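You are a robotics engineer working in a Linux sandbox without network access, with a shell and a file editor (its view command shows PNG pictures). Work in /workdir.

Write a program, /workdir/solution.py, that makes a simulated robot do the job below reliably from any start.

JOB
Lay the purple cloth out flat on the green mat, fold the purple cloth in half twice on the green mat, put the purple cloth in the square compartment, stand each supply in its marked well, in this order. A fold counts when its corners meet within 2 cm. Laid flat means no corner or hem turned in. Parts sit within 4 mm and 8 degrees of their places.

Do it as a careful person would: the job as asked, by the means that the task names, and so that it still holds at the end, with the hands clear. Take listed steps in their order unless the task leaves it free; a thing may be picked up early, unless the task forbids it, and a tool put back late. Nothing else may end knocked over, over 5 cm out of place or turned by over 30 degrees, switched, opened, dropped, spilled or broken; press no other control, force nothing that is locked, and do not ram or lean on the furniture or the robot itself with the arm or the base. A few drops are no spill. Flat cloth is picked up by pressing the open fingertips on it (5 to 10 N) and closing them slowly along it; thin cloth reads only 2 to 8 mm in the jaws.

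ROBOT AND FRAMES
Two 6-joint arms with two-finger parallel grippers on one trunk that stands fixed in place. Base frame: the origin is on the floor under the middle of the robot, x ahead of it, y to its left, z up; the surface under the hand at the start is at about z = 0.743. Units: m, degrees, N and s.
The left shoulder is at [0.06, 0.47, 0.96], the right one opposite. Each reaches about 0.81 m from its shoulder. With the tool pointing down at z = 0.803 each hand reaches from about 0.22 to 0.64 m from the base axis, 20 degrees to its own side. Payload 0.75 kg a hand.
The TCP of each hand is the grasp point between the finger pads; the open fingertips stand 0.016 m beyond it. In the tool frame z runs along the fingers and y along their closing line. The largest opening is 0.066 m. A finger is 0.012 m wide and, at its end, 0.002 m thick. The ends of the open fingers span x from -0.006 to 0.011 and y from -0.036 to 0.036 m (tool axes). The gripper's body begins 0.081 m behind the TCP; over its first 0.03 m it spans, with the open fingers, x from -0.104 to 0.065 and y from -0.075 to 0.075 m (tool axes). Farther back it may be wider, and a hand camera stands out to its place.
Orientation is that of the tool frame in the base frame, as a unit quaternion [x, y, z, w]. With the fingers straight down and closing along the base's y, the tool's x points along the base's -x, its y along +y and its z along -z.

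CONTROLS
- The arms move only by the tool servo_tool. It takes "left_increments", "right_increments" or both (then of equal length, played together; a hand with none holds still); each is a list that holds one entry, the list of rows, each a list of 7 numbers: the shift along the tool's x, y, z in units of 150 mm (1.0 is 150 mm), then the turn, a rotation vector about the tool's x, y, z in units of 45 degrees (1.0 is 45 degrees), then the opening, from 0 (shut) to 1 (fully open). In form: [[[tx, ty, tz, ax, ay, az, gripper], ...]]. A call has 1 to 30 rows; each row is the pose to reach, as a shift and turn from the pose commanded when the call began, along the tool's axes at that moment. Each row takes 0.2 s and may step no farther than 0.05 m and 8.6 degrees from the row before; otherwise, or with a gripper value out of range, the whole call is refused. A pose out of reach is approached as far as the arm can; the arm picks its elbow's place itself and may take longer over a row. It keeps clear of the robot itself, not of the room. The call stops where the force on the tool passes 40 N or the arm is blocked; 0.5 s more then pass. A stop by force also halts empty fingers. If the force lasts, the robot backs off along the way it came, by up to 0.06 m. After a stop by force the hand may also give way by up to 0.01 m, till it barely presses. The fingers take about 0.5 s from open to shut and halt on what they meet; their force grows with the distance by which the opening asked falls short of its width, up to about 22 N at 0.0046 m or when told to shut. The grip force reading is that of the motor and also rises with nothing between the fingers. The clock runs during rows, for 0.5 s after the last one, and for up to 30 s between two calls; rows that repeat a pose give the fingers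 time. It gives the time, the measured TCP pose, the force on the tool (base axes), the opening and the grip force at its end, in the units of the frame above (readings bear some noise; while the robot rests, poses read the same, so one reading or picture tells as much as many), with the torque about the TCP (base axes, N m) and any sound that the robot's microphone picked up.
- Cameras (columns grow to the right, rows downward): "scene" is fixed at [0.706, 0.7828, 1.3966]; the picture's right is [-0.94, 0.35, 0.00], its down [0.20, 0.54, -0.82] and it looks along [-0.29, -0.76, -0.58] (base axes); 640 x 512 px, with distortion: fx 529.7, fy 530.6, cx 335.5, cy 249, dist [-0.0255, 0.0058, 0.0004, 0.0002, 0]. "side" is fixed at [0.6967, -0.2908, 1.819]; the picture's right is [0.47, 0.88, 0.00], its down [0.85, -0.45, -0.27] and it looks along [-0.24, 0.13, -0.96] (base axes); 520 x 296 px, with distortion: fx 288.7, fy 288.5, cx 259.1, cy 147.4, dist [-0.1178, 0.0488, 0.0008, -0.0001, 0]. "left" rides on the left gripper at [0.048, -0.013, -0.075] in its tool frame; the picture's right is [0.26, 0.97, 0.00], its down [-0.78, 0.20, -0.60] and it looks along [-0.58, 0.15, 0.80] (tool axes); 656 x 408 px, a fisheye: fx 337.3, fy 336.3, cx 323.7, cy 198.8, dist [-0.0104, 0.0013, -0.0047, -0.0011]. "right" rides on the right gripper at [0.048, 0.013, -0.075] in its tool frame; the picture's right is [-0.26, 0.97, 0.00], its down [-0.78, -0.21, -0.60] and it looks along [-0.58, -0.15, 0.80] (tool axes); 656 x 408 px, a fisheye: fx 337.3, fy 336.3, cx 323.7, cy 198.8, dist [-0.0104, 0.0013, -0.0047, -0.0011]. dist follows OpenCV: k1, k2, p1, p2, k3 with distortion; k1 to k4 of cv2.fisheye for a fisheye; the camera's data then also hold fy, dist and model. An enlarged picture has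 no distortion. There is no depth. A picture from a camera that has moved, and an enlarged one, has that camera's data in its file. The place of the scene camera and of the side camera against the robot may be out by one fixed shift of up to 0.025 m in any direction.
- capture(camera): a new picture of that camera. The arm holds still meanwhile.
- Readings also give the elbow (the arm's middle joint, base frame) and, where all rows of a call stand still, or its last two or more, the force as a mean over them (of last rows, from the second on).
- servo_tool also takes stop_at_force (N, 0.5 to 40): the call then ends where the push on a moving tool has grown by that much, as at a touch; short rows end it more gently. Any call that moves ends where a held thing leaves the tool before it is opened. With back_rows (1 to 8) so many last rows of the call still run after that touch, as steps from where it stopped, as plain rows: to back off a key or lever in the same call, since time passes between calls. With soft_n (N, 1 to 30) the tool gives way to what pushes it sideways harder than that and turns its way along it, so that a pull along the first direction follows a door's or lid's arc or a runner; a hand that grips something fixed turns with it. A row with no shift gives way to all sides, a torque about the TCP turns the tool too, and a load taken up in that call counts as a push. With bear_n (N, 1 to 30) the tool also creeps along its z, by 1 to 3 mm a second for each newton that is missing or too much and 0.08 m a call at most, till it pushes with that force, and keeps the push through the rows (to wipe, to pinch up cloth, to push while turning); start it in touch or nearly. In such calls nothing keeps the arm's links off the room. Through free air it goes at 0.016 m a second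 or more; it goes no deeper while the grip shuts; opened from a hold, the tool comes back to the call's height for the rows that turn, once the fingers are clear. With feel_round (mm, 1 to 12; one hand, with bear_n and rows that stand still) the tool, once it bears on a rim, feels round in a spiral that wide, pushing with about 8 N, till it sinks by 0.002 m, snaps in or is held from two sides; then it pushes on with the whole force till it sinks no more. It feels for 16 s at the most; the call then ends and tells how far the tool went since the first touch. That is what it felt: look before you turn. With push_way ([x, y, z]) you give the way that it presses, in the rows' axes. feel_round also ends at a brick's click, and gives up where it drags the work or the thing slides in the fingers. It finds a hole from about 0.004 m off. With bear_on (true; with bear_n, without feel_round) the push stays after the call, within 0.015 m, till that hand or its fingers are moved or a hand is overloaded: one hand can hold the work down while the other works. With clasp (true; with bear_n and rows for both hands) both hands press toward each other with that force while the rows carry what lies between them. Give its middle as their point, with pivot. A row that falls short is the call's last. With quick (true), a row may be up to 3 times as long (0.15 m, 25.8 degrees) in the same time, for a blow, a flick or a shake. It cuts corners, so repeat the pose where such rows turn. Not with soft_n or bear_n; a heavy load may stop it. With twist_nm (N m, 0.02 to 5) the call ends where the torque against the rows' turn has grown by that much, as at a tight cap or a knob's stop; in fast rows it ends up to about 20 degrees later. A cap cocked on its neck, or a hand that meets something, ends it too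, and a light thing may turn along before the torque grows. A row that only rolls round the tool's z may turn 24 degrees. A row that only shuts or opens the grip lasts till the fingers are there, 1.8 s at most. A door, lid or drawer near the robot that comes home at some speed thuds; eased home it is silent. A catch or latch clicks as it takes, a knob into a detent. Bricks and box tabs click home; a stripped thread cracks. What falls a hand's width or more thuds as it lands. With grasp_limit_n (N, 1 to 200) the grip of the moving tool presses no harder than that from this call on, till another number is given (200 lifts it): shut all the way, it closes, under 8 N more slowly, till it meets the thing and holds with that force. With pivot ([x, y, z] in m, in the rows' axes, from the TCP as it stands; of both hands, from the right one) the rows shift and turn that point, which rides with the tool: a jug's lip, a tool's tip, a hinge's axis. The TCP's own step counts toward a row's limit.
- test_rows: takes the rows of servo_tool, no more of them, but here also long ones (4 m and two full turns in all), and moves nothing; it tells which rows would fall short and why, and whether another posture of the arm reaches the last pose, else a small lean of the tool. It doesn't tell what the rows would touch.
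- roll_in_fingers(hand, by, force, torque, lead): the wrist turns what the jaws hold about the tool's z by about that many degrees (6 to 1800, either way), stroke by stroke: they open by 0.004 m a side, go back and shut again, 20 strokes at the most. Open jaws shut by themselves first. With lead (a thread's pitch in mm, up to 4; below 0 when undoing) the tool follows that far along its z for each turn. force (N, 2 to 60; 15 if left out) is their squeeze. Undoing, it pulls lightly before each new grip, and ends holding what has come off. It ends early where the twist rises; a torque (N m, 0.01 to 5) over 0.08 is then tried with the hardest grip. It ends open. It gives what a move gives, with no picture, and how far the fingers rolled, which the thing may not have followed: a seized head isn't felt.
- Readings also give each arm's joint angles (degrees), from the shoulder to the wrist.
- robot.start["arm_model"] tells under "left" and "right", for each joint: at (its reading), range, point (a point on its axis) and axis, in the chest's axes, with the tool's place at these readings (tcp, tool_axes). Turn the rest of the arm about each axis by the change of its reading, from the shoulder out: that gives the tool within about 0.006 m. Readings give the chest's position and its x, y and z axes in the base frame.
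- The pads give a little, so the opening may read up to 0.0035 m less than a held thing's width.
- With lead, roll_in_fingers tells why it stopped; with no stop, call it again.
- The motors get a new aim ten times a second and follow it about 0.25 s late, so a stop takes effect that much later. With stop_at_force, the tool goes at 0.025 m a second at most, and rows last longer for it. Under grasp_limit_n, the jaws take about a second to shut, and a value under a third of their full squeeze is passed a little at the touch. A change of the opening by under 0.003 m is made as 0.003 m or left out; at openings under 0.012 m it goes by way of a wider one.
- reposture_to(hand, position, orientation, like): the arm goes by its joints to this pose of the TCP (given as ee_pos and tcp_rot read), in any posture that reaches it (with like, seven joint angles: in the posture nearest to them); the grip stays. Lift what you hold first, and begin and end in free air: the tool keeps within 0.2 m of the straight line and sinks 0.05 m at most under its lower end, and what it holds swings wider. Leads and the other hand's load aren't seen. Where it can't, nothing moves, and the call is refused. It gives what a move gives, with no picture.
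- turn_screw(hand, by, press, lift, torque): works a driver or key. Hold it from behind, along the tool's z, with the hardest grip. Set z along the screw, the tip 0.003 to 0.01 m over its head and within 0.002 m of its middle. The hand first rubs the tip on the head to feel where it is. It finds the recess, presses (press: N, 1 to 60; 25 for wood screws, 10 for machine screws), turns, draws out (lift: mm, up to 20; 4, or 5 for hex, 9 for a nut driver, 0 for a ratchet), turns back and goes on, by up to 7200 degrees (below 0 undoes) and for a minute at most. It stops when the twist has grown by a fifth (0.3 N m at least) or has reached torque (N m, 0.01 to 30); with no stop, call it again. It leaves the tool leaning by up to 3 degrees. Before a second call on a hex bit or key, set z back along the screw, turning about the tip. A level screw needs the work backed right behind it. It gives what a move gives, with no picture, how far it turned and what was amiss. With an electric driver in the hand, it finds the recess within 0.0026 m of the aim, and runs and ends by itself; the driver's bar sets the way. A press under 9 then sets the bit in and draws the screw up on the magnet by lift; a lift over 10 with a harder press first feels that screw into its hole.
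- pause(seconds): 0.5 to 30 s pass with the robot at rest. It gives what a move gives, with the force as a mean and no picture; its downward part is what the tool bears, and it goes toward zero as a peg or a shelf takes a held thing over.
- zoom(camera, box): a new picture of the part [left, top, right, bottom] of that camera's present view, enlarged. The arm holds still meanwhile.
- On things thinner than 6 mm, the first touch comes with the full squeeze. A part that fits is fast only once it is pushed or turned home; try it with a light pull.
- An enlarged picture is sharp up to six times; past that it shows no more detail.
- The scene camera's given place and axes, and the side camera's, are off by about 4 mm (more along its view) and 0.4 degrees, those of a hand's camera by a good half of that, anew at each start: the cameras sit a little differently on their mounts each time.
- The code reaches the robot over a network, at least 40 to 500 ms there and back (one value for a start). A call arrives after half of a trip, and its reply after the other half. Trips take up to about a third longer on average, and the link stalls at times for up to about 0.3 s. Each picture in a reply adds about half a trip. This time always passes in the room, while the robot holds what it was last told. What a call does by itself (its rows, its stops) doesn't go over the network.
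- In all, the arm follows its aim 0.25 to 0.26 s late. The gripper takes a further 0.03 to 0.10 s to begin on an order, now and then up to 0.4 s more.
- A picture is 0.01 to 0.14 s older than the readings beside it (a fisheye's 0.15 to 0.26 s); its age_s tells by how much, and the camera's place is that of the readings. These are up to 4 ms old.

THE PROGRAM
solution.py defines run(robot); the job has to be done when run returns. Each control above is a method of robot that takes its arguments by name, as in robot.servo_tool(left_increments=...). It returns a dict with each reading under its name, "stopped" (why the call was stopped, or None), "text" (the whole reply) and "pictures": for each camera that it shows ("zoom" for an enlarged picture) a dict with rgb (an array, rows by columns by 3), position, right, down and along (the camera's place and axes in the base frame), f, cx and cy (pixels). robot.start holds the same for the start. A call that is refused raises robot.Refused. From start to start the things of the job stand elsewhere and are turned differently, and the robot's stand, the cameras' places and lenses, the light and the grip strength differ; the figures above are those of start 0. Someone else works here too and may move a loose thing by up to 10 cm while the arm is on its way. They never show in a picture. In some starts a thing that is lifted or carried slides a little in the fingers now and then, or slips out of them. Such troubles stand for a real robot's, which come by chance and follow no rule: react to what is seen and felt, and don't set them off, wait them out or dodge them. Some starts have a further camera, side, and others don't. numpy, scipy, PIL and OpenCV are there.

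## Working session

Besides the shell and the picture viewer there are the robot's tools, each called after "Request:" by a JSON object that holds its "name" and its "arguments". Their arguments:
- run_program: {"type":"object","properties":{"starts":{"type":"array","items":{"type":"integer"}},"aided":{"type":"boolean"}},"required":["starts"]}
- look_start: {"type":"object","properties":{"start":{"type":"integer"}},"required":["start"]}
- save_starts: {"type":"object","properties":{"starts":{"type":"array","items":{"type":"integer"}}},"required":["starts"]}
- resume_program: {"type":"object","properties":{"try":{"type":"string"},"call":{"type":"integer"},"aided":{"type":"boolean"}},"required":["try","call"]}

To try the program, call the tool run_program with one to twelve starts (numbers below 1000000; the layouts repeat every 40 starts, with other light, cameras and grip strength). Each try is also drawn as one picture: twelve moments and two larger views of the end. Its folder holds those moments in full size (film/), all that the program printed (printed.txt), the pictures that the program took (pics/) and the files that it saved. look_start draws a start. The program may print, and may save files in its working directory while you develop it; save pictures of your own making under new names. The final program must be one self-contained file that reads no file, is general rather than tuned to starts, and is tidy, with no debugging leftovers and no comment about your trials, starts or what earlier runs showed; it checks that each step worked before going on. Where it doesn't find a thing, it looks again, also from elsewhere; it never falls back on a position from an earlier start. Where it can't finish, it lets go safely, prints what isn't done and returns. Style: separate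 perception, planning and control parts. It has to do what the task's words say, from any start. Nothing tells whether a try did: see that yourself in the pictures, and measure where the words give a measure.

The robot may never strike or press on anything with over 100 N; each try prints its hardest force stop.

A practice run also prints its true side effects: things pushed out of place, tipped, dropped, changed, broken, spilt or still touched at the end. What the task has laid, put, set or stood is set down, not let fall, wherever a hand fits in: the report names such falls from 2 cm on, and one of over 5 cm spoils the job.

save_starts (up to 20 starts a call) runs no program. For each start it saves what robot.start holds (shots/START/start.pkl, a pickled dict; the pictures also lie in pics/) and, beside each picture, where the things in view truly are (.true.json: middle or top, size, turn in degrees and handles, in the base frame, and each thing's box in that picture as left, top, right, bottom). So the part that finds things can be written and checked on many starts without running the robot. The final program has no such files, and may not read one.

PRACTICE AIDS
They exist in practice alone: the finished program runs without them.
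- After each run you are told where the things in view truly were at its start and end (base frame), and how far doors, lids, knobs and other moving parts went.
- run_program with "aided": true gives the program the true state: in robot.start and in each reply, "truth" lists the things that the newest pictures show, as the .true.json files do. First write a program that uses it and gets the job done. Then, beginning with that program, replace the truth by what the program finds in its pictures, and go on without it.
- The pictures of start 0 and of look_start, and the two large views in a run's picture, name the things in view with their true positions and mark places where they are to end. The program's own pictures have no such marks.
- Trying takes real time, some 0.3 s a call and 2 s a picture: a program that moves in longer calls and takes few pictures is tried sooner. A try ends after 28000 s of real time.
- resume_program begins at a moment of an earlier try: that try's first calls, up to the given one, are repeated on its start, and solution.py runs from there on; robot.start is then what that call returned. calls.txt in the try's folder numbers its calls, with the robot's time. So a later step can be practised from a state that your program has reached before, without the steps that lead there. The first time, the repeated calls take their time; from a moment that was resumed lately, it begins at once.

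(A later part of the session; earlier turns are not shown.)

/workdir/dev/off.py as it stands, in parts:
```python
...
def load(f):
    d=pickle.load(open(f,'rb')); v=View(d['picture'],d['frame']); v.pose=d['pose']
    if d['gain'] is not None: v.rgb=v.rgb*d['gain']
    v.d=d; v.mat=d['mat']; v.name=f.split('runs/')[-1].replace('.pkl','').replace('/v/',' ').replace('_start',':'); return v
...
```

```bash
cd /workdir/dev; cat src/35_supply_view.py harness.py; cat build.sh res.sh lg.sh
```

```text
# ======================================================================================
# Perception: the supplies and the case
# ======================================================================================

# A supply is a cylinder or the ball. `ends` are the radii of its top and foot, `cap` is the height of the part that
# has the top's colour, and `well` the place of its marked well along the case's row of wells.
Supply = collections.namedtuple("Supply", "name radius height ends cap top side well")
BALL = Supply("foam ball", 0.022, 0.044, (0.022, 0.022), 0.0, "white", "white", 0.0808)
SUPPLIES = (Supply("glue pot", 0.016, 0.042, (0.0152, 0.0155), 0.013, "yellow", "white", -0.0823),
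            Supply("pin tube", 0.010, 0.048, (0.0098, 0.0095), 0.010, "white", "blue", -0.0433),
            Supply("ribbon roll", 0.019, 0.030, (0.0189, 0.019), 0.002, "red", "red", -0.0043),
            Supply("thread bobbin", 0.0125, 0.040, (0.0124, 0.0125), 0.004, "wood", "gold", 0.0369), BALL)

# Where a supply is: its middle, and the unit vector from its foot to its top.
Stance = collections.namedtuple("Stance", "centre axis")

RIM_Z = TABLE_Z + 0.024
WELL_DEPTH = 0.016
WELL_PLAY = 0.0008
COMPARTMENT = np.array([0.153, 0.0, -0.019])
COMPARTMENT_HALF = 0.104


def ramp(values, none, full):
    return np.clip((values - none) / (full - none), 0.0, 1.0)


def supply_colours(view):
    """From 0 to 1, how much each pixel has each colour of the supplies, and the robot's dark grey."""
    red, blue, bright = view.tints()
    warmth, grain = red - blue, view.pixel_size(view.on_plane(view.size * [0.5, 0.3], MAT_Z + 0.04))
    ring = cv2.morphologyEx(np.pad(disc(min(0.0055 / grain, 30)), 1), cv2.MORPH_GRADIENT, disc(1))
    wood = (red > 0.03) & (red < 0.55) & (blue < -0.12)
    return {"red": ramp(red, 0.35, 0.6) * ramp(np.abs(blue), 0.45, 0.3),
            "blue": ramp(warmth, 0.0, -0.25) * ramp(blue, -0.08, 0.04) * ramp(red, 0.05, -0.05),
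            "white": ramp(warmth, 0.48, 0.15) * ramp(red, -0.2, -0.1) * ramp(blue, 0.2, 0.1) * ramp(bright, 70, 110),
            "yellow": wood * ramp(blue, -0.4, -0.85) * ramp(bright, 80, 130),
            "gold": wood * ramp(warmth, 0.3, 0.9) * ramp(warmth, 1.9, 1.5) * ramp(bright, 200, 150),
            "wood": wood,
            "dot": morph(bright < 0.8 * cv2.erode(wood * bright, ring), cv2.MORPH_DILATE, 0.002 / grain),
            "grey": morph((np.abs(red) < 0.25) & (np.abs(blue) < 0.25) & (bright < 95), cv2.MORPH_OPEN, 4)}


class Figure:
    """Points on a supply that a camera would see, for one stance or an array of stances."""

    def __init__(self, supply, stance, eye):
        self.supply = supply
        self.centre, self.axis = (np.asarray(v)[..., None, :] for v in stance)
        self.radius, self.half, self.ends = supply.radius, supply.height / 2, supply.ends
        to_eye = eye - self.centre
        if supply is BALL:
            self.axis, self.half = unit(to_eye), 0.0
            self.radius = supply.radius / np.sqrt(1 - np.minimum(supply.radius / length(to_eye), 0.9) ** 2)
            self.ends = (self.radius, self.radius)
        self.aside = unit(np.cross(self.axis, to_eye + [1e-5, 0.0, 0.0]))
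        self.front = np.cross(self.aside, self.axis)
        self.above, self.before = (to_eye * self.axis).sum(-1), (to_eye * self.front).sum(-1)
        self.limb = np.arccos(self.radius / np.maximum(self.before, self.radius))

    def points(self, angles, radii, heights):
        angles, radii, heights = (v[..., None] for v in np.broadcast_arrays(angles, radii, heights))
        return self.centre + radii * (np.cos(angles) * self.front + np.sin(angles) * self.aside) + heights * self.axis

    def outline(self, count, margin=0.0):
        """A loop round the figure: an arc of each end, and the two flanks."""
        arc, flank, parts = np.linspace(-1, 1, count), np.linspace(1, -1, count // 4 + 2)[1:-1], []
        for end, radius in zip((1, -1), self.ends):
            facing = end * self.above > self.half
            parts.append(self.points(np.where(facing, np.pi - end * arc * (np.pi - self.limb), end * arc * self.limb),
                                     radius + margin, end * (self.half + margin / 2)))
            parts.append(self.points(end * self.limb, self.radius + margin, end * flank * self.half))
        return np.concatenate(parts, -2)

    def patches(self):
        """(colour, points, apparent size) of each part of the surface."""
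        spiral, lattice = np.arange(10), np.linspace(0.1, 0.9, 9)
        found = []
        for end, colour in ((1, self.supply.top), (-1, self.supply.side)):
            size = np.pi * self.radius * np.maximum(end * self.above - self.half, 0.0)
            found.append((colour, self.points(2.4 * spiral, self.radius * np.sqrt((spiral + 2) / 15), end * self.half), size))
            if self.supply.top == "wood":
                found.append(("dot", self.points([0.0], 0.0, end * self.half), 2 * size))
        neck = self.half - self.supply.cap
        for colour, low, high in ((self.supply.side, -self.half, neck), (self.supply.top, neck, self.half)):
            points = self.points(self.limb * 0.5 * (np.arange(9) % 3 - 1), 0.92 * self.radius, low + lattice * (high - low))
            found.append((colour, points, 2 * (high - low) * np.maximum(self.before - self.radius, 0.0)))
        return found


def likeness(sights, supply, stances):
    """From 0 to 1, how well (view, colours) pairs show the supply's colours at each stance and not around it."""
    totals, weights = collections.defaultdict(lambda: 0.03), collections.defaultdict(lambda: 0.1)
    for view, colours in sights:
        figure = Figure(supply, stances, view.eye)
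        around, patches = view.project(figure.outline(8, 0.004)), figure.patches()
        whole = sum(size[..., 0] for _, _, size in patches) + 1e-9
        for colour, points, size in patches:
            pixels, share = view.project(points), size[..., 0] / whole
            inside = sample(colours[colour], pixels, 0.0)
            outside = 0.0 if colour == "wood" else sample(colours[colour], around, 0.0).mean(-1)
            totals[colour] += share * (inside.mean(-1) - outside)
            weights[colour] += share * np.maximum(inside, 1 - sample(colours["grey"], pixels, 1.0)).mean(-1)
    return np.exp(np.mean([np.log(np.maximum(totals[c] / weights[c], 0.02)) for c in totals], 0))


def resting(supply, places, axes, ground):
    """The stances of a supply that rests at each of the places with each of the axes."""
    places, axes = np.repeat(places, len(axes), 0), np.tile(axes, (len(places), 1))
    rise = np.where(np.abs(axes[:, 2]) > 0.5, supply.height / 2, supply.radius)
    return Stance(np.column_stack([places, ground(places) + rise]), axes)


def find_supply(sights, supply, places, ground):
    """The stance, standing or lying near one of the places, that the views bear out; or None."""
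    places = places[np.argsort(-likeness(sights, supply, resting(supply, places, [UP], ground)))[:120]]
    found = []
    for axes in ([UP], [-UP], heading(np.arange(0, 360, 15)))[:1 if supply is BALL else 3]:
        coarse = resting(supply, places, axes, ground)
        best = likeness(sights, supply, coarse).argmax()
        turned = turn(np.outer(np.radians([0, 6, -6, 12, -12]), UP)) @ coarse.axis[best]
        fine = resting(supply, Grid(coarse.centre[best], 0.008, 0.001).xy.reshape(-1, 2), turned, ground)
        scores = likeness(sights, supply, fine)
        top = scores > scores.max() - 0.02
        found.append((scores.max() - 0.06 * bool(found), Stance(fine.centre[top].mean(0), unit(fine.axis[top].mean(0)))))
    score, stance = max(found, key=lambda entry: entry[0])
    find_supply.scores = [round(float(s), 2) for s, _ in found]  #D
    return stance if score > 0.35 else None


def fit_supply(view, supply, stance, prior, reaches=(0.004, 0.002, 0.001)):
    """The stance refined on the supply's outline in a hand's picture, and the share of the outline that fits."""
    twist, level = np.zeros(6), np.log(view.rgb + 25)
    for reach in reaches:
        move = nudge(twist, stance.centre)
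        figure = Figure(supply, Stance(carry(move, stance.centre), move[:3, :3] @ stance.axis), view.eye)
        points = figure.outline(60)
        pixels = view.project(points)
        runs = np.roll(pixels, -1, 0) - np.roll(pixels, 1, 0)
        normals, points = across(unit(runs)), carry(np.linalg.inv(move), points)
        edges, contrast = snap(level, pixels, normals, max(reach / view.pixel_size(stance.centre), 2.0))
        on_end = np.abs((points - stance.centre) @ stance.axis) > figure.half - 0.001
        extent = length(runs) / 8 * on_end * view.shows(edges, 4)
        weights = np.sqrt(extent) * (contrast > 0.03)

        def misfit(trial):
            return ((view.project(carry(nudge(trial, stance.centre), points)) - edges) * normals).sum(1) * weights

        twist, _, rest = robust_fit(misfit, prior, (reach * 1500, reach * 700), twist)
    move = nudge(twist, stance.centre)
    return (Stance(carry(move, stance.centre), move[:3, :3] @ stance.axis),
            extent[np.abs(rest) < 2.0 * weights].sum() / (extent.sum() + 1e-9))


def well_of(case, supply):
    return carry(case, [0.0, supply.well, 0.0])


def find_case(views, centre, half, supplies=SUPPLIES, yaw=0.0):
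    """The pose of the middle of the case's row of wells, going by the given supplies' empty wells; or None."""
    grid, spokes = Grid(centre, half, 0.002), heading(np.arange(0, 360, 30))[:, :2]
    levels = [view.from_above(np.log(blur(view.rgb[..., 0], 0.8) + 10), at_height(grid.xy, RIM_Z), np.nan) for view in views]

    def beside(image, offset):
        return np.roll(image, -np.round(offset[1::-1] / grid.step).astype(int), (0, 1))

    roundness = {}
    for s in supplies:
        steps = [[beside(level, d * (s.radius + 0.004)) - beside(level, d * (s.radius - 0.002)) for d in spokes] for level in levels]
        roundness[s] = np.clip(np.nan_to_num(steps) / 0.25, -1, 1).mean(1).max(0)
    found = []
    for swing in range(-40, 41, 2):
        score = np.mean([beside(roundness[s], s.well * heading(yaw + swing + 90)) for s in supplies], 0)
        place = at_height(grid.xy.reshape(-1, 2)[blur(score, 0.7).argmax()], RIM_Z)
        found.append((score.max() - abs(swing) / 1000, pose(place, turn(UP * math.radians(yaw + swing)))))
    score, case = max(found, key=lambda entry: entry[0])
    find_case.score = round(float(score), 2)  #D
    return case if score > 0.65 else None


def fit_wells(view, case, supplies, covered=None, reaches=(0.004, 0.0015)):
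    """The case's pose refined on the rims of empty wells, and the share of the rims that fits.

    `covered` marks the part of the picture that a held thing takes up.
    """
    spokes = np.tile(heading(np.arange(0, 360, 5)), (len(supplies), 1))
    rims = np.vstack([well_of(case, s) + spokes[:72] * (s.radius + WELL_PLAY) for s in supplies])
    wood, level = supply_colours(view)["wood"], np.sqrt(view.rgb[..., 0] + 5)
    twist, pivot = np.zeros(6), rims.mean(0)
    prior = np.diag(np.array([0.004, 0.004, 0.0003, 1e-4, 1e-4, 0.03]) ** -2.0)
    for reach in reaches:
        points = carry(nudge(twist, pivot), rims)
        pixels = view.project(points)
        normals = across(unit(view.project(points + 0.0002 * np.cross(UP, spokes)) - pixels))
        edges, rise = snap(level, pixels, normals, max(reach / view.pixel_size(pivot), 2.0))
        good = view.shows(edges, 4) & (rise > 0.2) & (sample(wood, edges + 4 * normals) > 0.5)
        if covered is not None:
            good &= np.maximum(sample(covered, edges), sample(covered, pixels)) < 0.5

        def misfit(trial):
            return ((view.project(carry(nudge(trial, pivot), rims)) - edges) * normals).sum(1) * good

        twist, _, rest = robust_fit(misfit, prior, (reach * 1000, reach * 500), twist)
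    return nudge(twist, pivot) @ case, (good & (np.abs(rest) < 1.0)).mean()


# ---------------- development harness (not part of the final program)
import os, pickle, time, traceback
np.set_printoptions(suppress=True, precision=4, linewidth=200)
_T0 = time.time()
def say(*a):
    with open("log.txt", "a") as f: print("[#%d %.0fs r%.0f]" % (SPY.n, SPY.time, time.time() - _T0), *a, file=f)
class Spy:
    def __init__(self, robot):
        self.robot = robot; self.start = dict(robot.start); self.Refused = robot.Refused; self.n = 0; self.time = 0; self.truth = {}; self.entries = []; self.mat = None
        self.note("start", {}, robot.start)
    def note(self, name, kw, r):
        for t in r.get("truth", []): self.truth[t["name"]] = t
        self.time = r.get("time", self.time)
        self.entries.append((self.n, name, kw, {k: v for k, v in r.items() if k != "pictures"}))
    def __getattr__(self, name):
        def call(**kw):
            if time.time() - _T0 > globals().get("DEADLINE", 2400): raise TimeoutError("practice time limit")
            r = getattr(self.robot, name)(**kw); self.n += 1; self.note(name, kw, r)
            extra = [l for l in r["text"].split("\n") if l and not l.startswith(("time", "left_", "right_", "chest", "stops so", "taken")) and "joints allow" not in l and " times;" not in l]
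            if extra: say("REPLY", name, extra)
            return r
        return call
_develop = Rig.develop
def _keep(self, camera, picture):
    view = _develop(self, camera, picture)
    if not any(picture is p for p in self.robot.start["pictures"].values()):
        os.makedirs("v", exist_ok=True); view.tag = "%03d_%s" % (SPY.n, camera)
        pickle.dump(dict(picture=picture, pose=view.pose, gain=self.gain[camera], truth=dict(SPY.truth), frame=self.frame, mat=getattr(SPY, "mat", None), tips={h: self.tips(h) for h in HANDS}, gap={h: self.gap(h) for h in HANDS}), open("v/%s.pkl" % view.tag, "wb"))
    return view
Rig.develop = _keep
def start_number():
    import re; return int(re.findall(r"start(\d+)", os.getcwd())[-1])
def checkpoint(rig, name, **extra):
    d = {k: v for k, v in rig.__dict__.items() if k not in ("robot", "arms", "state")}
    pickle.dump(dict(rig=d, arms={h: a.__dict__ for h, a in rig.arms.items()}, state={k: v for k, v in rig.state.items() if k != "pictures"}, start=SPY.start, n=SPY.n, mat=SPY.mat, truth=SPY.truth, extra=extra), open("ck_%s.pkl" % name, "wb"))
    say("CHECKPOINT", name)
def restore(path):
    c = pickle.load(open(path, "rb")); SPY.start = c["start"]; SPY.n = c["n"]; SPY.mat = c["mat"]; SPY.truth = {**c["truth"], **SPY.truth}
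    rig = Rig(SPY); rig.__dict__.update(c["rig"]); rig.state = c["state"]
    for h in HANDS: rig.arms[h].__dict__.update(c["arms"][h])
    return rig, c["mat"], c["extra"]
def true(points):
    return np.array(points) - np.array(SPY.truth["green mat"]["top"]) + SPY.mat
def true_corners():
    return true(SPY.truth["purple cloth"]["own_corners"])
def report(tag):
    if "purple cloth" in SPY.truth: say(tag, "open", SPY.truth["purple cloth"]["lies_open"], "corners(mm, mat)", ((true_corners() - SPY.mat) * 1000).round().astype(int).tolist())
_main = globals().get("run")
def run(robot):
    global SPY
    SPY = Spy(robot)
    try: (globals().get("experiment") or _main)(SPY)
    except Exception: say(traceback.format_exc()); print(traceback.format_exc().strip().split("\n")[-1][:200])
    finally: say("END"); pickle.dump(SPY.entries, open("log.pkl", "wb"))
def err(rig, goals):
    return {h[0]: ((rig.place(h) - t[:3, 3]) * 1000).round(1).tolist() for h, t in goals.items()}
_sil = Silhouette.__init__
def _sil_keep(self, views, *a, **k):
    _sil(self, views, *a, **k); self.views = views
Silhouette.__init__ = _sil_keep
def draw(shape, hold, name, marks=()):
    g = Grid(shape.grid.xy.mean((0, 1)), min(0.25, shape.grid.xy.shape[0] * shape.grid.step / 2), 0.001); v = max(shape.views, key=lambda v: -v.pose[2, 2])
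    im = np.ascontiguousarray(np.clip(v.from_above(v.rgb, at_height(g.xy, MAT_Z + 0.002)) * 1.2, 0, 255).astype(np.uint8)[..., ::-1])
    P = lambda p: tuple(int(round(x)) for x in g.cell(p))
    if shape.found:
        for p in shape.outline[::2]: cv2.circle(im, P(p), 0, (255, 255, 255))
    for h, t in hold.items(): cv2.line(im, P(t[:3, 3] - t[:3, 1] * 0.016), P(t[:3, 3] + t[:3, 1] * 0.016), (0, 255, 255) if h == "left" else (255, 255, 0), 3)
    for p in marks: cv2.drawMarker(im, P(p), (0, 255, 0), 0, 8)
    if "purple cloth" in SPY.truth:
        for k, c in enumerate(true_corners()): cv2.circle(im, P(c), 4, (0, 0, 255) if k % 2 else (0, 160, 255), 2)
    cv2.imwrite("d_%03d_%s.png" % (SPY.n, name), im)
def snapshot(rig, mat, name):
    report(name)
    v = rig.look_at("scene", np.vstack([at_height(box_corners(mat, 0.2), MAT_Z), [rig.place(h) for h in HANDS]]))
    cv2.imwrite("d_%03d_%s.png" % (SPY.n, name), np.clip(v.rgb[..., ::-1] * 1.2, 0, 255).astype(np.uint8))
def resume():
    import glob
    for f in sorted(glob.glob("/workdir/runs/*/log.pkl"), reverse=True):
        cks = glob.glob(f[:-7] + "ck_*.pkl")
        if not cks or "start%d/" % start_number() not in f and "start%d_" % start_number() not in f: continue
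        for n, _, _, r in pickle.load(open(f, "rb")):
            if "left_ee_pos" in r and abs(r["time"] - SPY.start["time"]) < 2.0 and length(np.array(r["left_ee_pos"]) - SPY.start["left_ee_pos"]) < 0.002:
                say("RESUME", f); now = SPY.start; rig, mat, _ = restore(cks[0]); rig.state = now; SPY.n = 0
                for h in HANDS: rig.opening[h] = float(np.clip(now[h + "_opening"], 0, 0.066)); rig.reposture(h, parking_pose(rig, h))
                checkpoint(rig, "resumed"); return rig, mat
    raise Exception("no checkpoint for %s in %s" % (SPY.start["time"], os.getcwd()))
def keep(view, name):
    cv2.imwrite("d_%03d_%s.png" % (SPY.n, name), np.clip(view.rgb[..., ::-1] * 1.3, 0, 255).astype(np.uint8))
def closeup(rig, p, name, half=0.05, camera="scene"):
    keep(rig.look_at(camera, np.asarray(p) + np.array(list(itertools.product((-half, half), repeat=3)))), name)
def mm(v): return (np.asarray(v) * 1000).round().astype(int).tolist()
#!/bin/bash
# build.sh [experiment.py] : development build with harness;  build.sh final : plain program
cd /workdir/dev
python3 - "$@" <<'P'
import sys,glob
s="\n\n\n".join(open(f).read().strip("\n") for f in sorted(glob.glob('src/*.py')))+"\n"
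open('lib.py','w').write(s+"\ndef say(*a): print(*a)\ndef report(*a): pass\n")
if sys.argv[1:]==['final']:
    s="".join(l for l in s.splitlines(True) if not l.rstrip().endswith('#D'))
else:
    s+=open('harness.py').read()+"".join(open(f).read() for f in sys.argv[1:])
compile(s,'solution.py','exec'); open('../solution.py','w').write(s)
P
#!/bin/bash
# res.sh RUN REGEX [width]
for d in $(ls -d /workdir/runs/$1_start* | sort -V); do grep -E "$2" $d/log.txt | sed -E "s/^\[#([0-9]+) [^]]*\] (RES )?/${d##*start}:\1 /; s/, /,/g; s/ +/ /g"; done | cut -c1-${3:-170}
#!/bin/bash
# lg.sh RUN START FROM TO
awk -v a=$3 -v b=$4 '{n=substr($1,3)+0} n>=a && n<=b' /workdir/runs/$1_start$2*/log.txt 2>/dev/null >/dev/null
awk -v a=$3 -v b=$4 '{n=substr($1,3)+0} n>=a && n<=b' $(ls -d /workdir/runs/$1_start$2 /workdir/runs/$1_start$2_* 2>/dev/null | head -1)/log.txt | sed -E 's/ r[0-9]+\]/]/; s/\(the readings are from after the stop\)//; s/; the commanded pose is now the measured one//; s/the force on the tool passed its limit at/F/; s/REPLY servo_tool//; s/corners\(mm, mat\)//' | cut -c1-${5:-170}
```

```bash
cd /workdir/dev; cat old/e18.py; echo ------; cat old/e19.py; echo -----; cat dry.py | head -80
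```

```text
def roll_for(nip, w, r): return -np.cross(nip.way, UP) * r / max(w, 0.01)
def stand(nips, w, r, up=0.0): return {h: pose(n.tips[:3, 3] + n.way * (n.bite - w / 2) + UP * up, turn(roll_for(n, w, r)) @ n.tips[:3, :3]) for h, n in nips.items()}
def course(rig, nips, c):
    (w0, r0) = c[0]
    rig.work_fingers({h: [np.append(n.way * (w0 - w) / 2 + UP * (r - r0) / 2, roll_for(n, w, r) - roll_for(n, w0, r0)) for w, r in c[1:]] for h, n in nips.items()}, [w for w, r in c[1:]])
def state(rig, nips, tag):
    for h in nips: between(rig, h, tag + h[0])
    cs = true_corners()
    say("RES", tag, [(h[0], round(rig.gap(h) * 1000, 1), mm(rig.place(h)[2] - MAT_Z), round(rig.force(h)[2]), mm((cs[length(cs - rig.place(h)).argsort()[:2]] - at_height(rig.place(h), MAT_Z)) @ np.array([np.cross(n.way, UP), n.way, UP]).T)) for h, n in nips.items()])
def corner_nips(rig, bite, inset, skew=0):
    cs = true_corners(); cs = cs[(-cs[:, 1]).argsort()]; line = unit(at_height(cs[:2].mean(0) - cs[2:].mean(0), 0)); out = np.cross(line, UP); nips = {}
    for h, c in zip(HANDS, (cs[:2], cs[2:])):
        way = -SIDE[h] * line; p = way * (c @ way).mean() + out * ((c @ out).min() - inset); way = heading(bearing(way) - SIDE[h] * skew)
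        nips[h] = Nip(rig.arms[h].within_reach(pose(at_height(p, MAT_Z), tool_axes(bearing(way) + 90 * SIDE[h])), bearing(way) + 90 * SIDE[h]), way, bite, 2)
    return nips
def smooth(rig, tag):
    nips = corner_nips(rig, 0.045, 0.0, 45); hold = stand(nips, 0.003, 0)
    travel(rig, [moved({h: rig.tips(h) for h in hold}, UP * 0.035)]); travel(rig, [moved(hold, UP * 0.04), moved(hold, UP * 0.012)], opening=0.003, rest=True); touch(rig, hold, 7.0)
    course(rig, nips, [(0.003, 0)] + [(w, min(w / 20, 0.001)) for w in np.linspace(0.013, 0.06, 7)])
    travel(rig, [moved(stand(nips, 0.06, 0), UP * 0.03)], pace=0.015); state(rig, nips, tag)

def finish(rig, nips, force, kind):
    rig.work_fingers({h: [np.append(n.way * 0.003 + rig.give(h, UP * force * e), np.zeros(3)) for e in (0.3, 0.5, 0.7, 1.0)] for h, n in nips.items()}, [0.008, 0.0, 0.0, 0.0])
    hold = closed(nips); travel(rig, [moved(hold, UP * 0.03)], opening=0.0, pace=0.014); state(rig, nips, kind + "_lift")
    travel(rig, [{h: shifted(t, UP * 0.005 - nips[h].way * 0.008) for h, t in hold.items()}], pace=0.02); rig.grip(list(nips), [0.014] * 2); travel(rig, [moved(hold, UP * 0.05)])
def along(nips, d): return {h: n._replace(tips=shifted(n.tips, -SIDE[h] * np.cross(n.way, UP) * -d)) for h, n in nips.items()}

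def zoomed(rig, h, name):
    v = rig.develop(h, rig.robot.zoom(camera=h, box=[255, 80, 395, 185])["pictures"]["zoom"]); cv2.imwrite("d_%03d_%s.png" % (SPY.n, name + h[0]), (255 * (np.clip(v.rgb[..., ::-1] / 230, 0, 1)) ** 0.7).astype(np.uint8))
def filmed(rig, r0, force, tag):
    nips = corner_nips(rig, 0.020, 0.013); w0 = 0.031; hold = stand(nips, w0, r0)
    travel(rig, [moved(hold, UP * 0.03), moved(hold, UP * 0.012)], opening=w0, rest=True); touch(rig, hold, force); last = w0
    for w in (0.031, 0.0245, 0.021, 0.0175, 0.014, 0.0105, 0.007):
        if w < last: course(rig, nips, [(last, r0), (w, r0)]); last = w
        for h in nips: zoomed(rig, h, "z%s_%d" % (tag, w * 1000))
        cs = true_corners()
        say("RES", tag, [(h[0], round(rig.gap(h) * 1000, 1), "in", round(((rig.place(h) - n.tips[:3, 3]) @ n.way + rig.gap(h) / 2) * 1000, 1), "z", round((rig.place(h)[2] - MAT_Z) * 1000, 1), "F", round(rig.force(h)[2]), mm((cs[sorted(length(cs - rig.place(h)).argsort()[:2])] - n.tips[:3, 3]) @ np.array([np.cross(n.way, UP), n.way, UP]).T)) for h, n in nips.items()])
    finish(rig, nips, force, tag)
def experiment(robot):
    rig, mat = resume(); rig.look("left"); rig.look("scene")
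    filmed(rig, 0.0, 10.0, "A"); smooth(rig, "smooth"); filmed(rig, 0.0007, 10.0, "B")
------
DEADLINE = 1500
WELLS = {"small glue pot": -0.082, "blue pin tube": -0.043, "red ribbon roll": -0.004, "gold thread bobbin": 0.037, "small foam ball": 0.081}
def experiment(robot):
    n = start_number(); rig = Rig(robot); park(rig); SPY.mat = mat = locate_mat(rig); calibrate_arms(rig, mat); park(rig); checkpoint(rig, "cal")
    area = mat + [-0.07, 0.39, 0]; row = mat + [-0.126, -0.355, 0.021]
    for c in rig.fixed: rig.look_at(c, at_height(box_corners(area, 0.2), MAT_Z)); rig.look_at(c, at_height(box_corners(mat + [-0.015, -0.355, 0], 0.19), MAT_Z))
    P = lambda p, yaw: pose(p, tool_axes(yaw))
    for a, b in ((P(area + [0, 0.10, 0.2], -90), P(row + [-0.0, 0, 0.07], 0)), (P(area + [0, -0.1, 0.2], 90), P(row + [0.0, -0.06, 0.12], 90))):
        rig.go({"left": [a], "right": [b]}, opening=FULL_OPENING, rest=True); [rig.look(h) for h in HANDS]
    park(rig)
    for name, wy in WELLS.items():
        t = SPY.truth[name]; d, H = t["size"][0], t["size"][2]; depth = 0.028 if "ball" in name else 0.018
        others = [true(SPY.truth[o]["centre"]) for o in WELLS if o != name]; c = true(t["centre"])
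        yaw = max(range(-110, 41, 10), key=lambda y: min(min(length((o - c - s * heading(y + 90) * (d / 2 + 0.015))[:2]), 0.06) for o in others for s in (1, -1)) - abs(y + 40) * 1e-5)
        spot = np.array([max(0.36, mat[0] - 0.13), -0.02, MAT_Z])
        for h in HANDS:
            c = true(SPY.truth[name]["centre"]); g = at_height(c, (TABLE_Z if h == "left" else MAT_Z) + H - depth); yaw = yaw if h == "left" else 90
            rig.go({h: [P(g + UP * 0.1, yaw), P(g + UP * (depth + 0.02), yaw)]}, opening=min(d + 0.024, 0.066), rest=True); rig.look(h)
            rig.go({h: [P(g, yaw)]}, rest=True, pace=0.02); rig.settle({h: P(g, yaw)}, 0.001); say("at", name, err(rig, {h: P(g, yaw)}))
            rig.grip([h], [0.0] * 3, grasp_limit_n=12); say("grip", rig.gap(h), rig.force(h), rig.state[h + "_grip_force"])
            rig.go({h: [P(g + UP * 0.065, yaw)]}); rig.look(h)
            def inhand(tag): say("RES", tag, name, h, "gap", rig.gap(h), "in hand", mm(carry(np.linalg.inv(rig.tips(h)), true(SPY.truth[name]["centre"]))), "tilt", SPY.truth[name]["tilt"])
            inhand("lifted")
            if h == "left":
                g = spot + UP * (H - depth); rig.go({h: [P(g + UP * 0.06, -60), P(g + UP * 0.01, -60)]}, rest=True); rig.look(h); inhand("carried")
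                rig.go({h: [P(g - UP * 0.001, -60)]}, rest=True, pace=0.005); say("down", rig.force(h), err(rig, {h: P(g, 0)}))
                rig.grip([h], [d + 0.004, min(d + 0.024, 0.066)]); rig.go({h: [P(g + UP * 0.05, -60)]}); rig.look(h); say("RES set", mm(true(SPY.truth[name]["centre"]) - spot), SPY.truth[name]["tilt"]); park(rig, [h])
            else:
                g = row + [0, wy, H - depth]
                rig.go({h: [P(g + [0.06, -0.06, 0.05], 90)]}, rest=True); rig.look(h)
                rig.go({h: [P(g + UP * 0.04, 90), P(g + UP * 0.006, 90)]}, rest=True); rig.settle({h: P(g + UP * 0.006, 90)}, 0.0006); rig.look(h); inhand("carried"); say("hover", err(rig, {h: P(g, 0)}), rig.force(h))
                ok = rig.go({h: [P(g - UP * 0.008, 90)]}, pace=0.004, stop_at_force=8); say("RES down", ok, err(rig, {h: P(g, 0)}), rig.force(h)); rig.look(h); inhand("down")
                if rig.place(h)[2] > g[2] - 0.004:
                    rig.grip([h], [0.0] * 3, bear_n=6, feel_round=5); say("RES felt", err(rig, {h: P(g, 0)})); rig.command[h] = rig.base_reading(h); rig.adrift.add(h); rig.look(h); inhand("felt")
                rig.grip([h], [d + 0.004, min(d + 0.02, 0.066)]); rig.go({h: [P(g + UP * 0.05, 90)]}); rig.look(h); say("RES well", mm(true(SPY.truth[name]["centre"]) - row), SPY.truth[name]["tilt"]); park(rig, [h])
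    rig.go({"right": [P(row + [-0.0, 0, 0.07], 0)]}, opening=FULL_OPENING, rest=True); rig.look("right"); park(rig)
    for c in rig.fixed: rig.look_at(c, at_height(box_corners(mat + [-0.015, -0.355, 0], 0.19), MAT_Z))
-----
import sys,os,pickle,json,numpy as np
from scipy.spatial.transform import Rotation as Rot
n=int(sys.argv[1]); src=open('/workdir/solution.py').read()
class Dry:
    class Refused(Exception): pass
    def __init__(s):
        s.start=pickle.load(open(f'/workdir/shots/{n%20}/start.pkl','rb')); s.start['truth']=json.load(open(f'/workdir/shots/{n%20}/pics/000_scene.true.json'))['things']; s.s=dict(s.start,text='')
    def servo_tool(s,**kw):
        s.s=dict(s.s)
        for h in('left','right'):
            if h+'_increments' in kw:
                r=np.array(kw[h+'_increments'][0]); assert len(r)<=30 and np.isfinite(r).all(); q=3 if kw.get('quick') else 1
                p=np.vstack([np.zeros(7),r]); assert np.linalg.norm(np.diff(p[:,:3],axis=0),axis=1).max()*.15<=.05*q
                R=Rot.from_rotvec(p[:,3:6]*45,degrees=True); assert np.degrees((R[:-1].inv()*R[1:]).magnitude()).max()<=8.6*q
                R0=Rot.from_quat(s.s[h+'_tcp_rot']); P=s.s[h+'_ee_pos']+R0.apply(p[:,:3]*.15); Z=(R0*R).apply([0,0,1])
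                d=np.linalg.norm(P-.2*Z-[.06,.47 if h=='left' else -.47,.96],axis=1).max()
                if d>0.6: print('OVERREACH',h,round(d,3),'t',s.s['time'],P[-1].round(2))
                s.s[h+'_ee_pos']=list(P[-1]); s.s[h+'_tcp_rot']=list((R0*R[-1]).as_quat()); s.s[h+'_opening']=max(r[-1,6]*.066,.002); k=len(r)
        s.s['time']+=k*.2+.6; return s.s
    def reposture_to(s,hand,position,orientation,like): s.s=dict(s.s); s.s[hand+'_ee_pos']=position; s.s[hand+'_tcp_rot']=orientation; return s.s
    def pause(s,seconds): s.s=dict(s.s,time=s.s['time']+seconds); return s.s
    def capture(s,camera): return dict(text='',pictures={camera:dict(s.start['pictures'][camera])})
    def zoom(s,camera,box): return dict(text='',pictures={'zoom':dict(s.start['pictures'][camera])})
FAKE='''
SHAPES=[[(-.1,-.1),(.05,-.05),(.1,.1),(-.03,.06)],[(-.12,.13),(-.1,0),(.14,-.17),(.02,.1)],[(.1,.18),(-.14,.02),(.1,-.2)],[(-.15,-.15),(.15,-.15),(.15,.1),(.1,.15),(-.15,.15)],[(-.163,-.163),(.163,-.163),(.163,.163),(-.163,.163)]]
def R(c,a,b,deg): return np.array([(-a,-b),(a,-b),(a,b),(-a,b)])@turn(UP*math.radians(deg))[:2,:2].T+c
_survey=survey
def survey(rig,mat,*a):
    if a: return _survey(rig,mat,*a)
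    v=rig.look("side"); p=np.array(SHAPES.pop(0) if len(SHAPES)>1 else SHAPES[0])+(work_centre(mat)-mat)[:2]*(FOLDS[0]==0); v.rgb=np.zeros_like(v.rgb)+MAT_COLOUR.astype(np.float32)
    cv2.fillPoly(v.rgb,[v.project(at_height(p+mat[:2],MAT_Z)).round().astype(np.int32)],(75,40,110)); SPY.robot.start['truth'][:]=[dict(t,own_corners=at_height(p[[0,1,-2,-1]]+SPY.truth['green mat']['top'][:2],MAT_Z+.05),lies_open=1) if t['name']=='purple cloth' else t for t in SPY.robot.start['truth']]; rig.pause(); return Silhouette([v],mat)
FOLDS=[0]; _fold=fold_over; _flat=is_flat
def is_flat(shape,mat,slack=0): return _flat(shape,mat,0.006) and slack>0
def fold_over(rig,hold,way,hem,*a):
    r=_fold(rig,hold,way,hem,*a); FOLDS[0]+=1; c=(hem-way*0.07-SPY.mat)[:2]
    SHAPES[:]=[R(c,.082,.165 if FOLDS[0]==1 else .082,-10)]; return r
'''
os.system(f'rm -rf /tmp/dry_start{n}'); os.makedirs(f'/tmp/dry_start{n}'); os.chdir(f'/tmp/dry_start{n}')
g={'__name__':'sol'}; exec(compile(src,'/workdir/solution.py','exec'),g); g['calibrate_arms']=lambda *a:None; exec(FAKE,g); g['run'](Dry()); os.system('tail -n %s log.txt | cut -c1-200'%(sys.argv[2] if len(sys.argv)>2 else 6))
```

```bash
cd /workdir/dev; ./res.sh 022 "seat" 120 | head -6; grep -h "REPLY" /workdir/runs/02[2-8]*/log.txt | sed -E 's/^\[[^]]*\] //; s/[0-9.]+/N/g' | sort | uniq -c | sort -rn | head -12 | cut -c1-330; python3 - <<'P'
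import pickle
e=pickle.load(open('/workdir/runs/022_start3/log.pkl','rb'))
for n,name,kw,r in e[::-1]:
    t=[t for t in r.get('truth',[]) if 'cloth' in t['name']]
    if t: print(n,t); break
print([r['stopped'] for n,name,kw,r in e if r.get('stopped')][:3])
P
./res.sh 022 "second|fold1|fold2|RES box" 150
```

```text
0:19 seat left [ 0.0646 -0.5321 4.214 ] droop [ 0.06 -0.97 0.06 -0.15 -0.18 0.05]
0:19 seat right [ 3.3138 -0.3015 -2.196 ] droop [ 0.06 -0.74 0.29 -0.77 -0.3 0.59]
1:19 seat left [ 1.4984 1.4528 -2.5504] droop [ 0.07 -0.88 -0.1 -1.38 0.17 0.97]
1:19 seat right [ 1.8978 1.4523 -3.0681] droop [ 0.2 -0.2 -0.14 -1.22 0.1 0.85]
2:19 seat left [ 2.334 -1.2154 -1.467 ] droop [ 0.08 -0.83 0.19 -0.72 -0.3 0.33]
2:19 seat right [-2.4555 0.877 -0.3476] droop [ 0.06 -0.06 -0.33 -1.01 0.02 0.74]
     36 REPLY servo_tool ['stopped in row N (right hand): the held thing left the tool; the commanded pose is now the measured one']
     26 REPLY servo_tool ['stopped in row N (left hand): the held thing left the tool; the commanded pose is now the measured one']
     24 REPLY servo_tool ["stopped in row N (right hand): the force on the tool changed by as much as was asked; the commanded pose now lies on the row's line, as far along as the tool got"]
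     17 REPLY servo_tool ['left hand out of reach, approached as far as the arm can: row N (row N: joint N at its end (N is at the shoulder); short by N m and N degrees)']
      9 REPLY servo_tool ['left hand out of reach, approached as far as the arm can: row N (row N: the arm would meet the other arm; short by N m and N degrees)']
      8 REPLY servo_tool ["left hand out of reach, approached as far as the arm can: row N (row N: the arm would meet the robot's body; short by N m and N degrees)"]
      6 REPLY servo_tool ["right hand out of reach, approached as far as the arm can: row N (row N: the arm would meet the robot's body; short by N m and N degrees)"]
      5 REPLY servo_tool ['the right tool went since the first touch: [-N, -N, -N]', 'stopped in row N (right hand): it sank and bears again, or is held from two sides; the commanded pose is now the measured one']
      3 REPLY servo_tool ['the right tool went since the first touch: [N, -N, -N]']
      3 REPLY servo_tool ["left hand out of reach, approached as far as the arm can: row N (row N: the arm would meet the robot's body; short by N m and N degrees)", "right hand out of reach, approached as far as the arm can: row N (row N: the arm would meet the robot's body; short by N m and N degrees)"]
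      2 REPLY servo_tool ['the right tool went since the first touch: [N, N, -N]', 'stopped in row N (right hand): it sank and bears again, or is held from two sides; the commanded pose is now the measured one']
      2 REPLY servo_tool ['the right tool went since the first touch: [N, -N, -N]', 'stopped in row N (right hand): it sank and bears again, or is held from two sides; the commanded pose is now the measured one']
201 [{'name': 'purple cloth', 'centre': [0.459, -0.41, 0.75], 'corners': [[0.542, -0.33, 0.748], [0.374, -0.329, 0.748], [0.375, -0.492, 0.755], [0.53, -0.499, 0.756]], 'top_z': 0.771, 'own_corners': [[0.556, -0.352, 0.751], [0.523, -0.321, 0.746], [0.538, -0.326, 0.751], [0.542, -0.33, 0.748]], 'lies_open': 0.27}]
['stopped in row 6 (right hand): the held thing left the tool; the commanded pose is now the measured one', 'stopped in row 6 (left hand): the held thing left the tool; the commanded pose is now the measured one', 'stopped in row 6 (right hand): the held thing left the tool; the commanded pose is now the measured one']
1:144 fold1 [[-1,6,0],[2,0,2]] [337,168,336,167] [[-62,223],[-149,-103],[13,-146],[99,179]]
1:157 second 0.001 12.0 z -34 behind [0.0,1.0]
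1:177 second 0.0016 9.0 z 12 behind [0.0,1.0]
1:190 fold2 25 [[3,-7,2],[3,-11,3],[2,7,5],[-8,11,6]] [165,173,172,178]
1:205 box 28 [-1,-17,7] [[66,75,10],[53,59,9],[76,72,6],[79,68,6]]
2:141 fold1 [[-2,1,12],[-4,4,2]] [338,165,338,168] [[-64,209],[-125,-124],[37,-154],[101,177]]
2:231 second 0.001 12.0 z -23 behind [0.0,0.67]
2:251 second 0.0016 9.0 z -40 behind [0.0,1.0]
2:268 second 0.0004 12.0 z -17 behind [0.89,1.0]
3:162 fold1 [[14,-2,3],[-5,9,18]] [336,166,335,167] [[-73,204],[-138,-126],[25,-156],[91,172]]
3:175 second 0.001 12.0 z 12 behind [0.0,1.0]
3:186 fold2 17 [[-11,0,1],[1,0,5],[6,2,6],[6,-1,13]] [168,170,168,170]
3:201 box 45 [7,-15,7] [[104,43,8],[71,74,3],[86,69,8],[90,65,5]]
5:282 fold1 [[6,-329,2],[3,-322,12]] [337,331,328,336] [[-141,189],[-132,-148],[198,-146],[195,182]]
6:151 fold1 [[-9,-2,14],[6,0,3]] [339,165,333,168] [[-38,217],[-132,-108],[27,-150],[123,169]]
6:235 second 0.001 12.0 z -17 behind [0.0,1.0]
6:252 second 0.0016 9.0 z -25 behind [0.0,1.0]
6:270 second 0.0004 12.0 z 3 behind [0.0,1.0]
6:283 fold2 42 [[7,-10,3],[1,5,4],[12,15,6],[-21,-11,24]] [167,170,178,168]
6:300 box 53 [8,-9,8] [[81,81,13],[79,79,11],[88,80,4],[71,30,26]]
8:91 fold1 [[0,-2,3],[-9,5,5]] [339,170,338,168] [[-115,192],[-174,-142],[-6,-173],[50,161]]
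10:229 fold1 [[-1,-2,1],[13,-10,5]] [340,168,338,169] [[-78,173],[-114,-165],[53,-183],[90,153]]
15:187 fold1 [[-2,3,9],[-1,9,3]] [341,169,335,166] [[-73,197],[-183,-125],[-23,-177],[84,141]]
15:201 second 0.001 12.0 z 12 behind [0.0,1.0]
15:214 fold2 20 [[-2,-8,1],[-3,-4,2],[2,12,4],[5,0,7]] [170,171,176,171]
15:230 box 21 [-4,-7,7] [[79,65,13],[66,82,12],[67,81,6],[68,80,3]]
```

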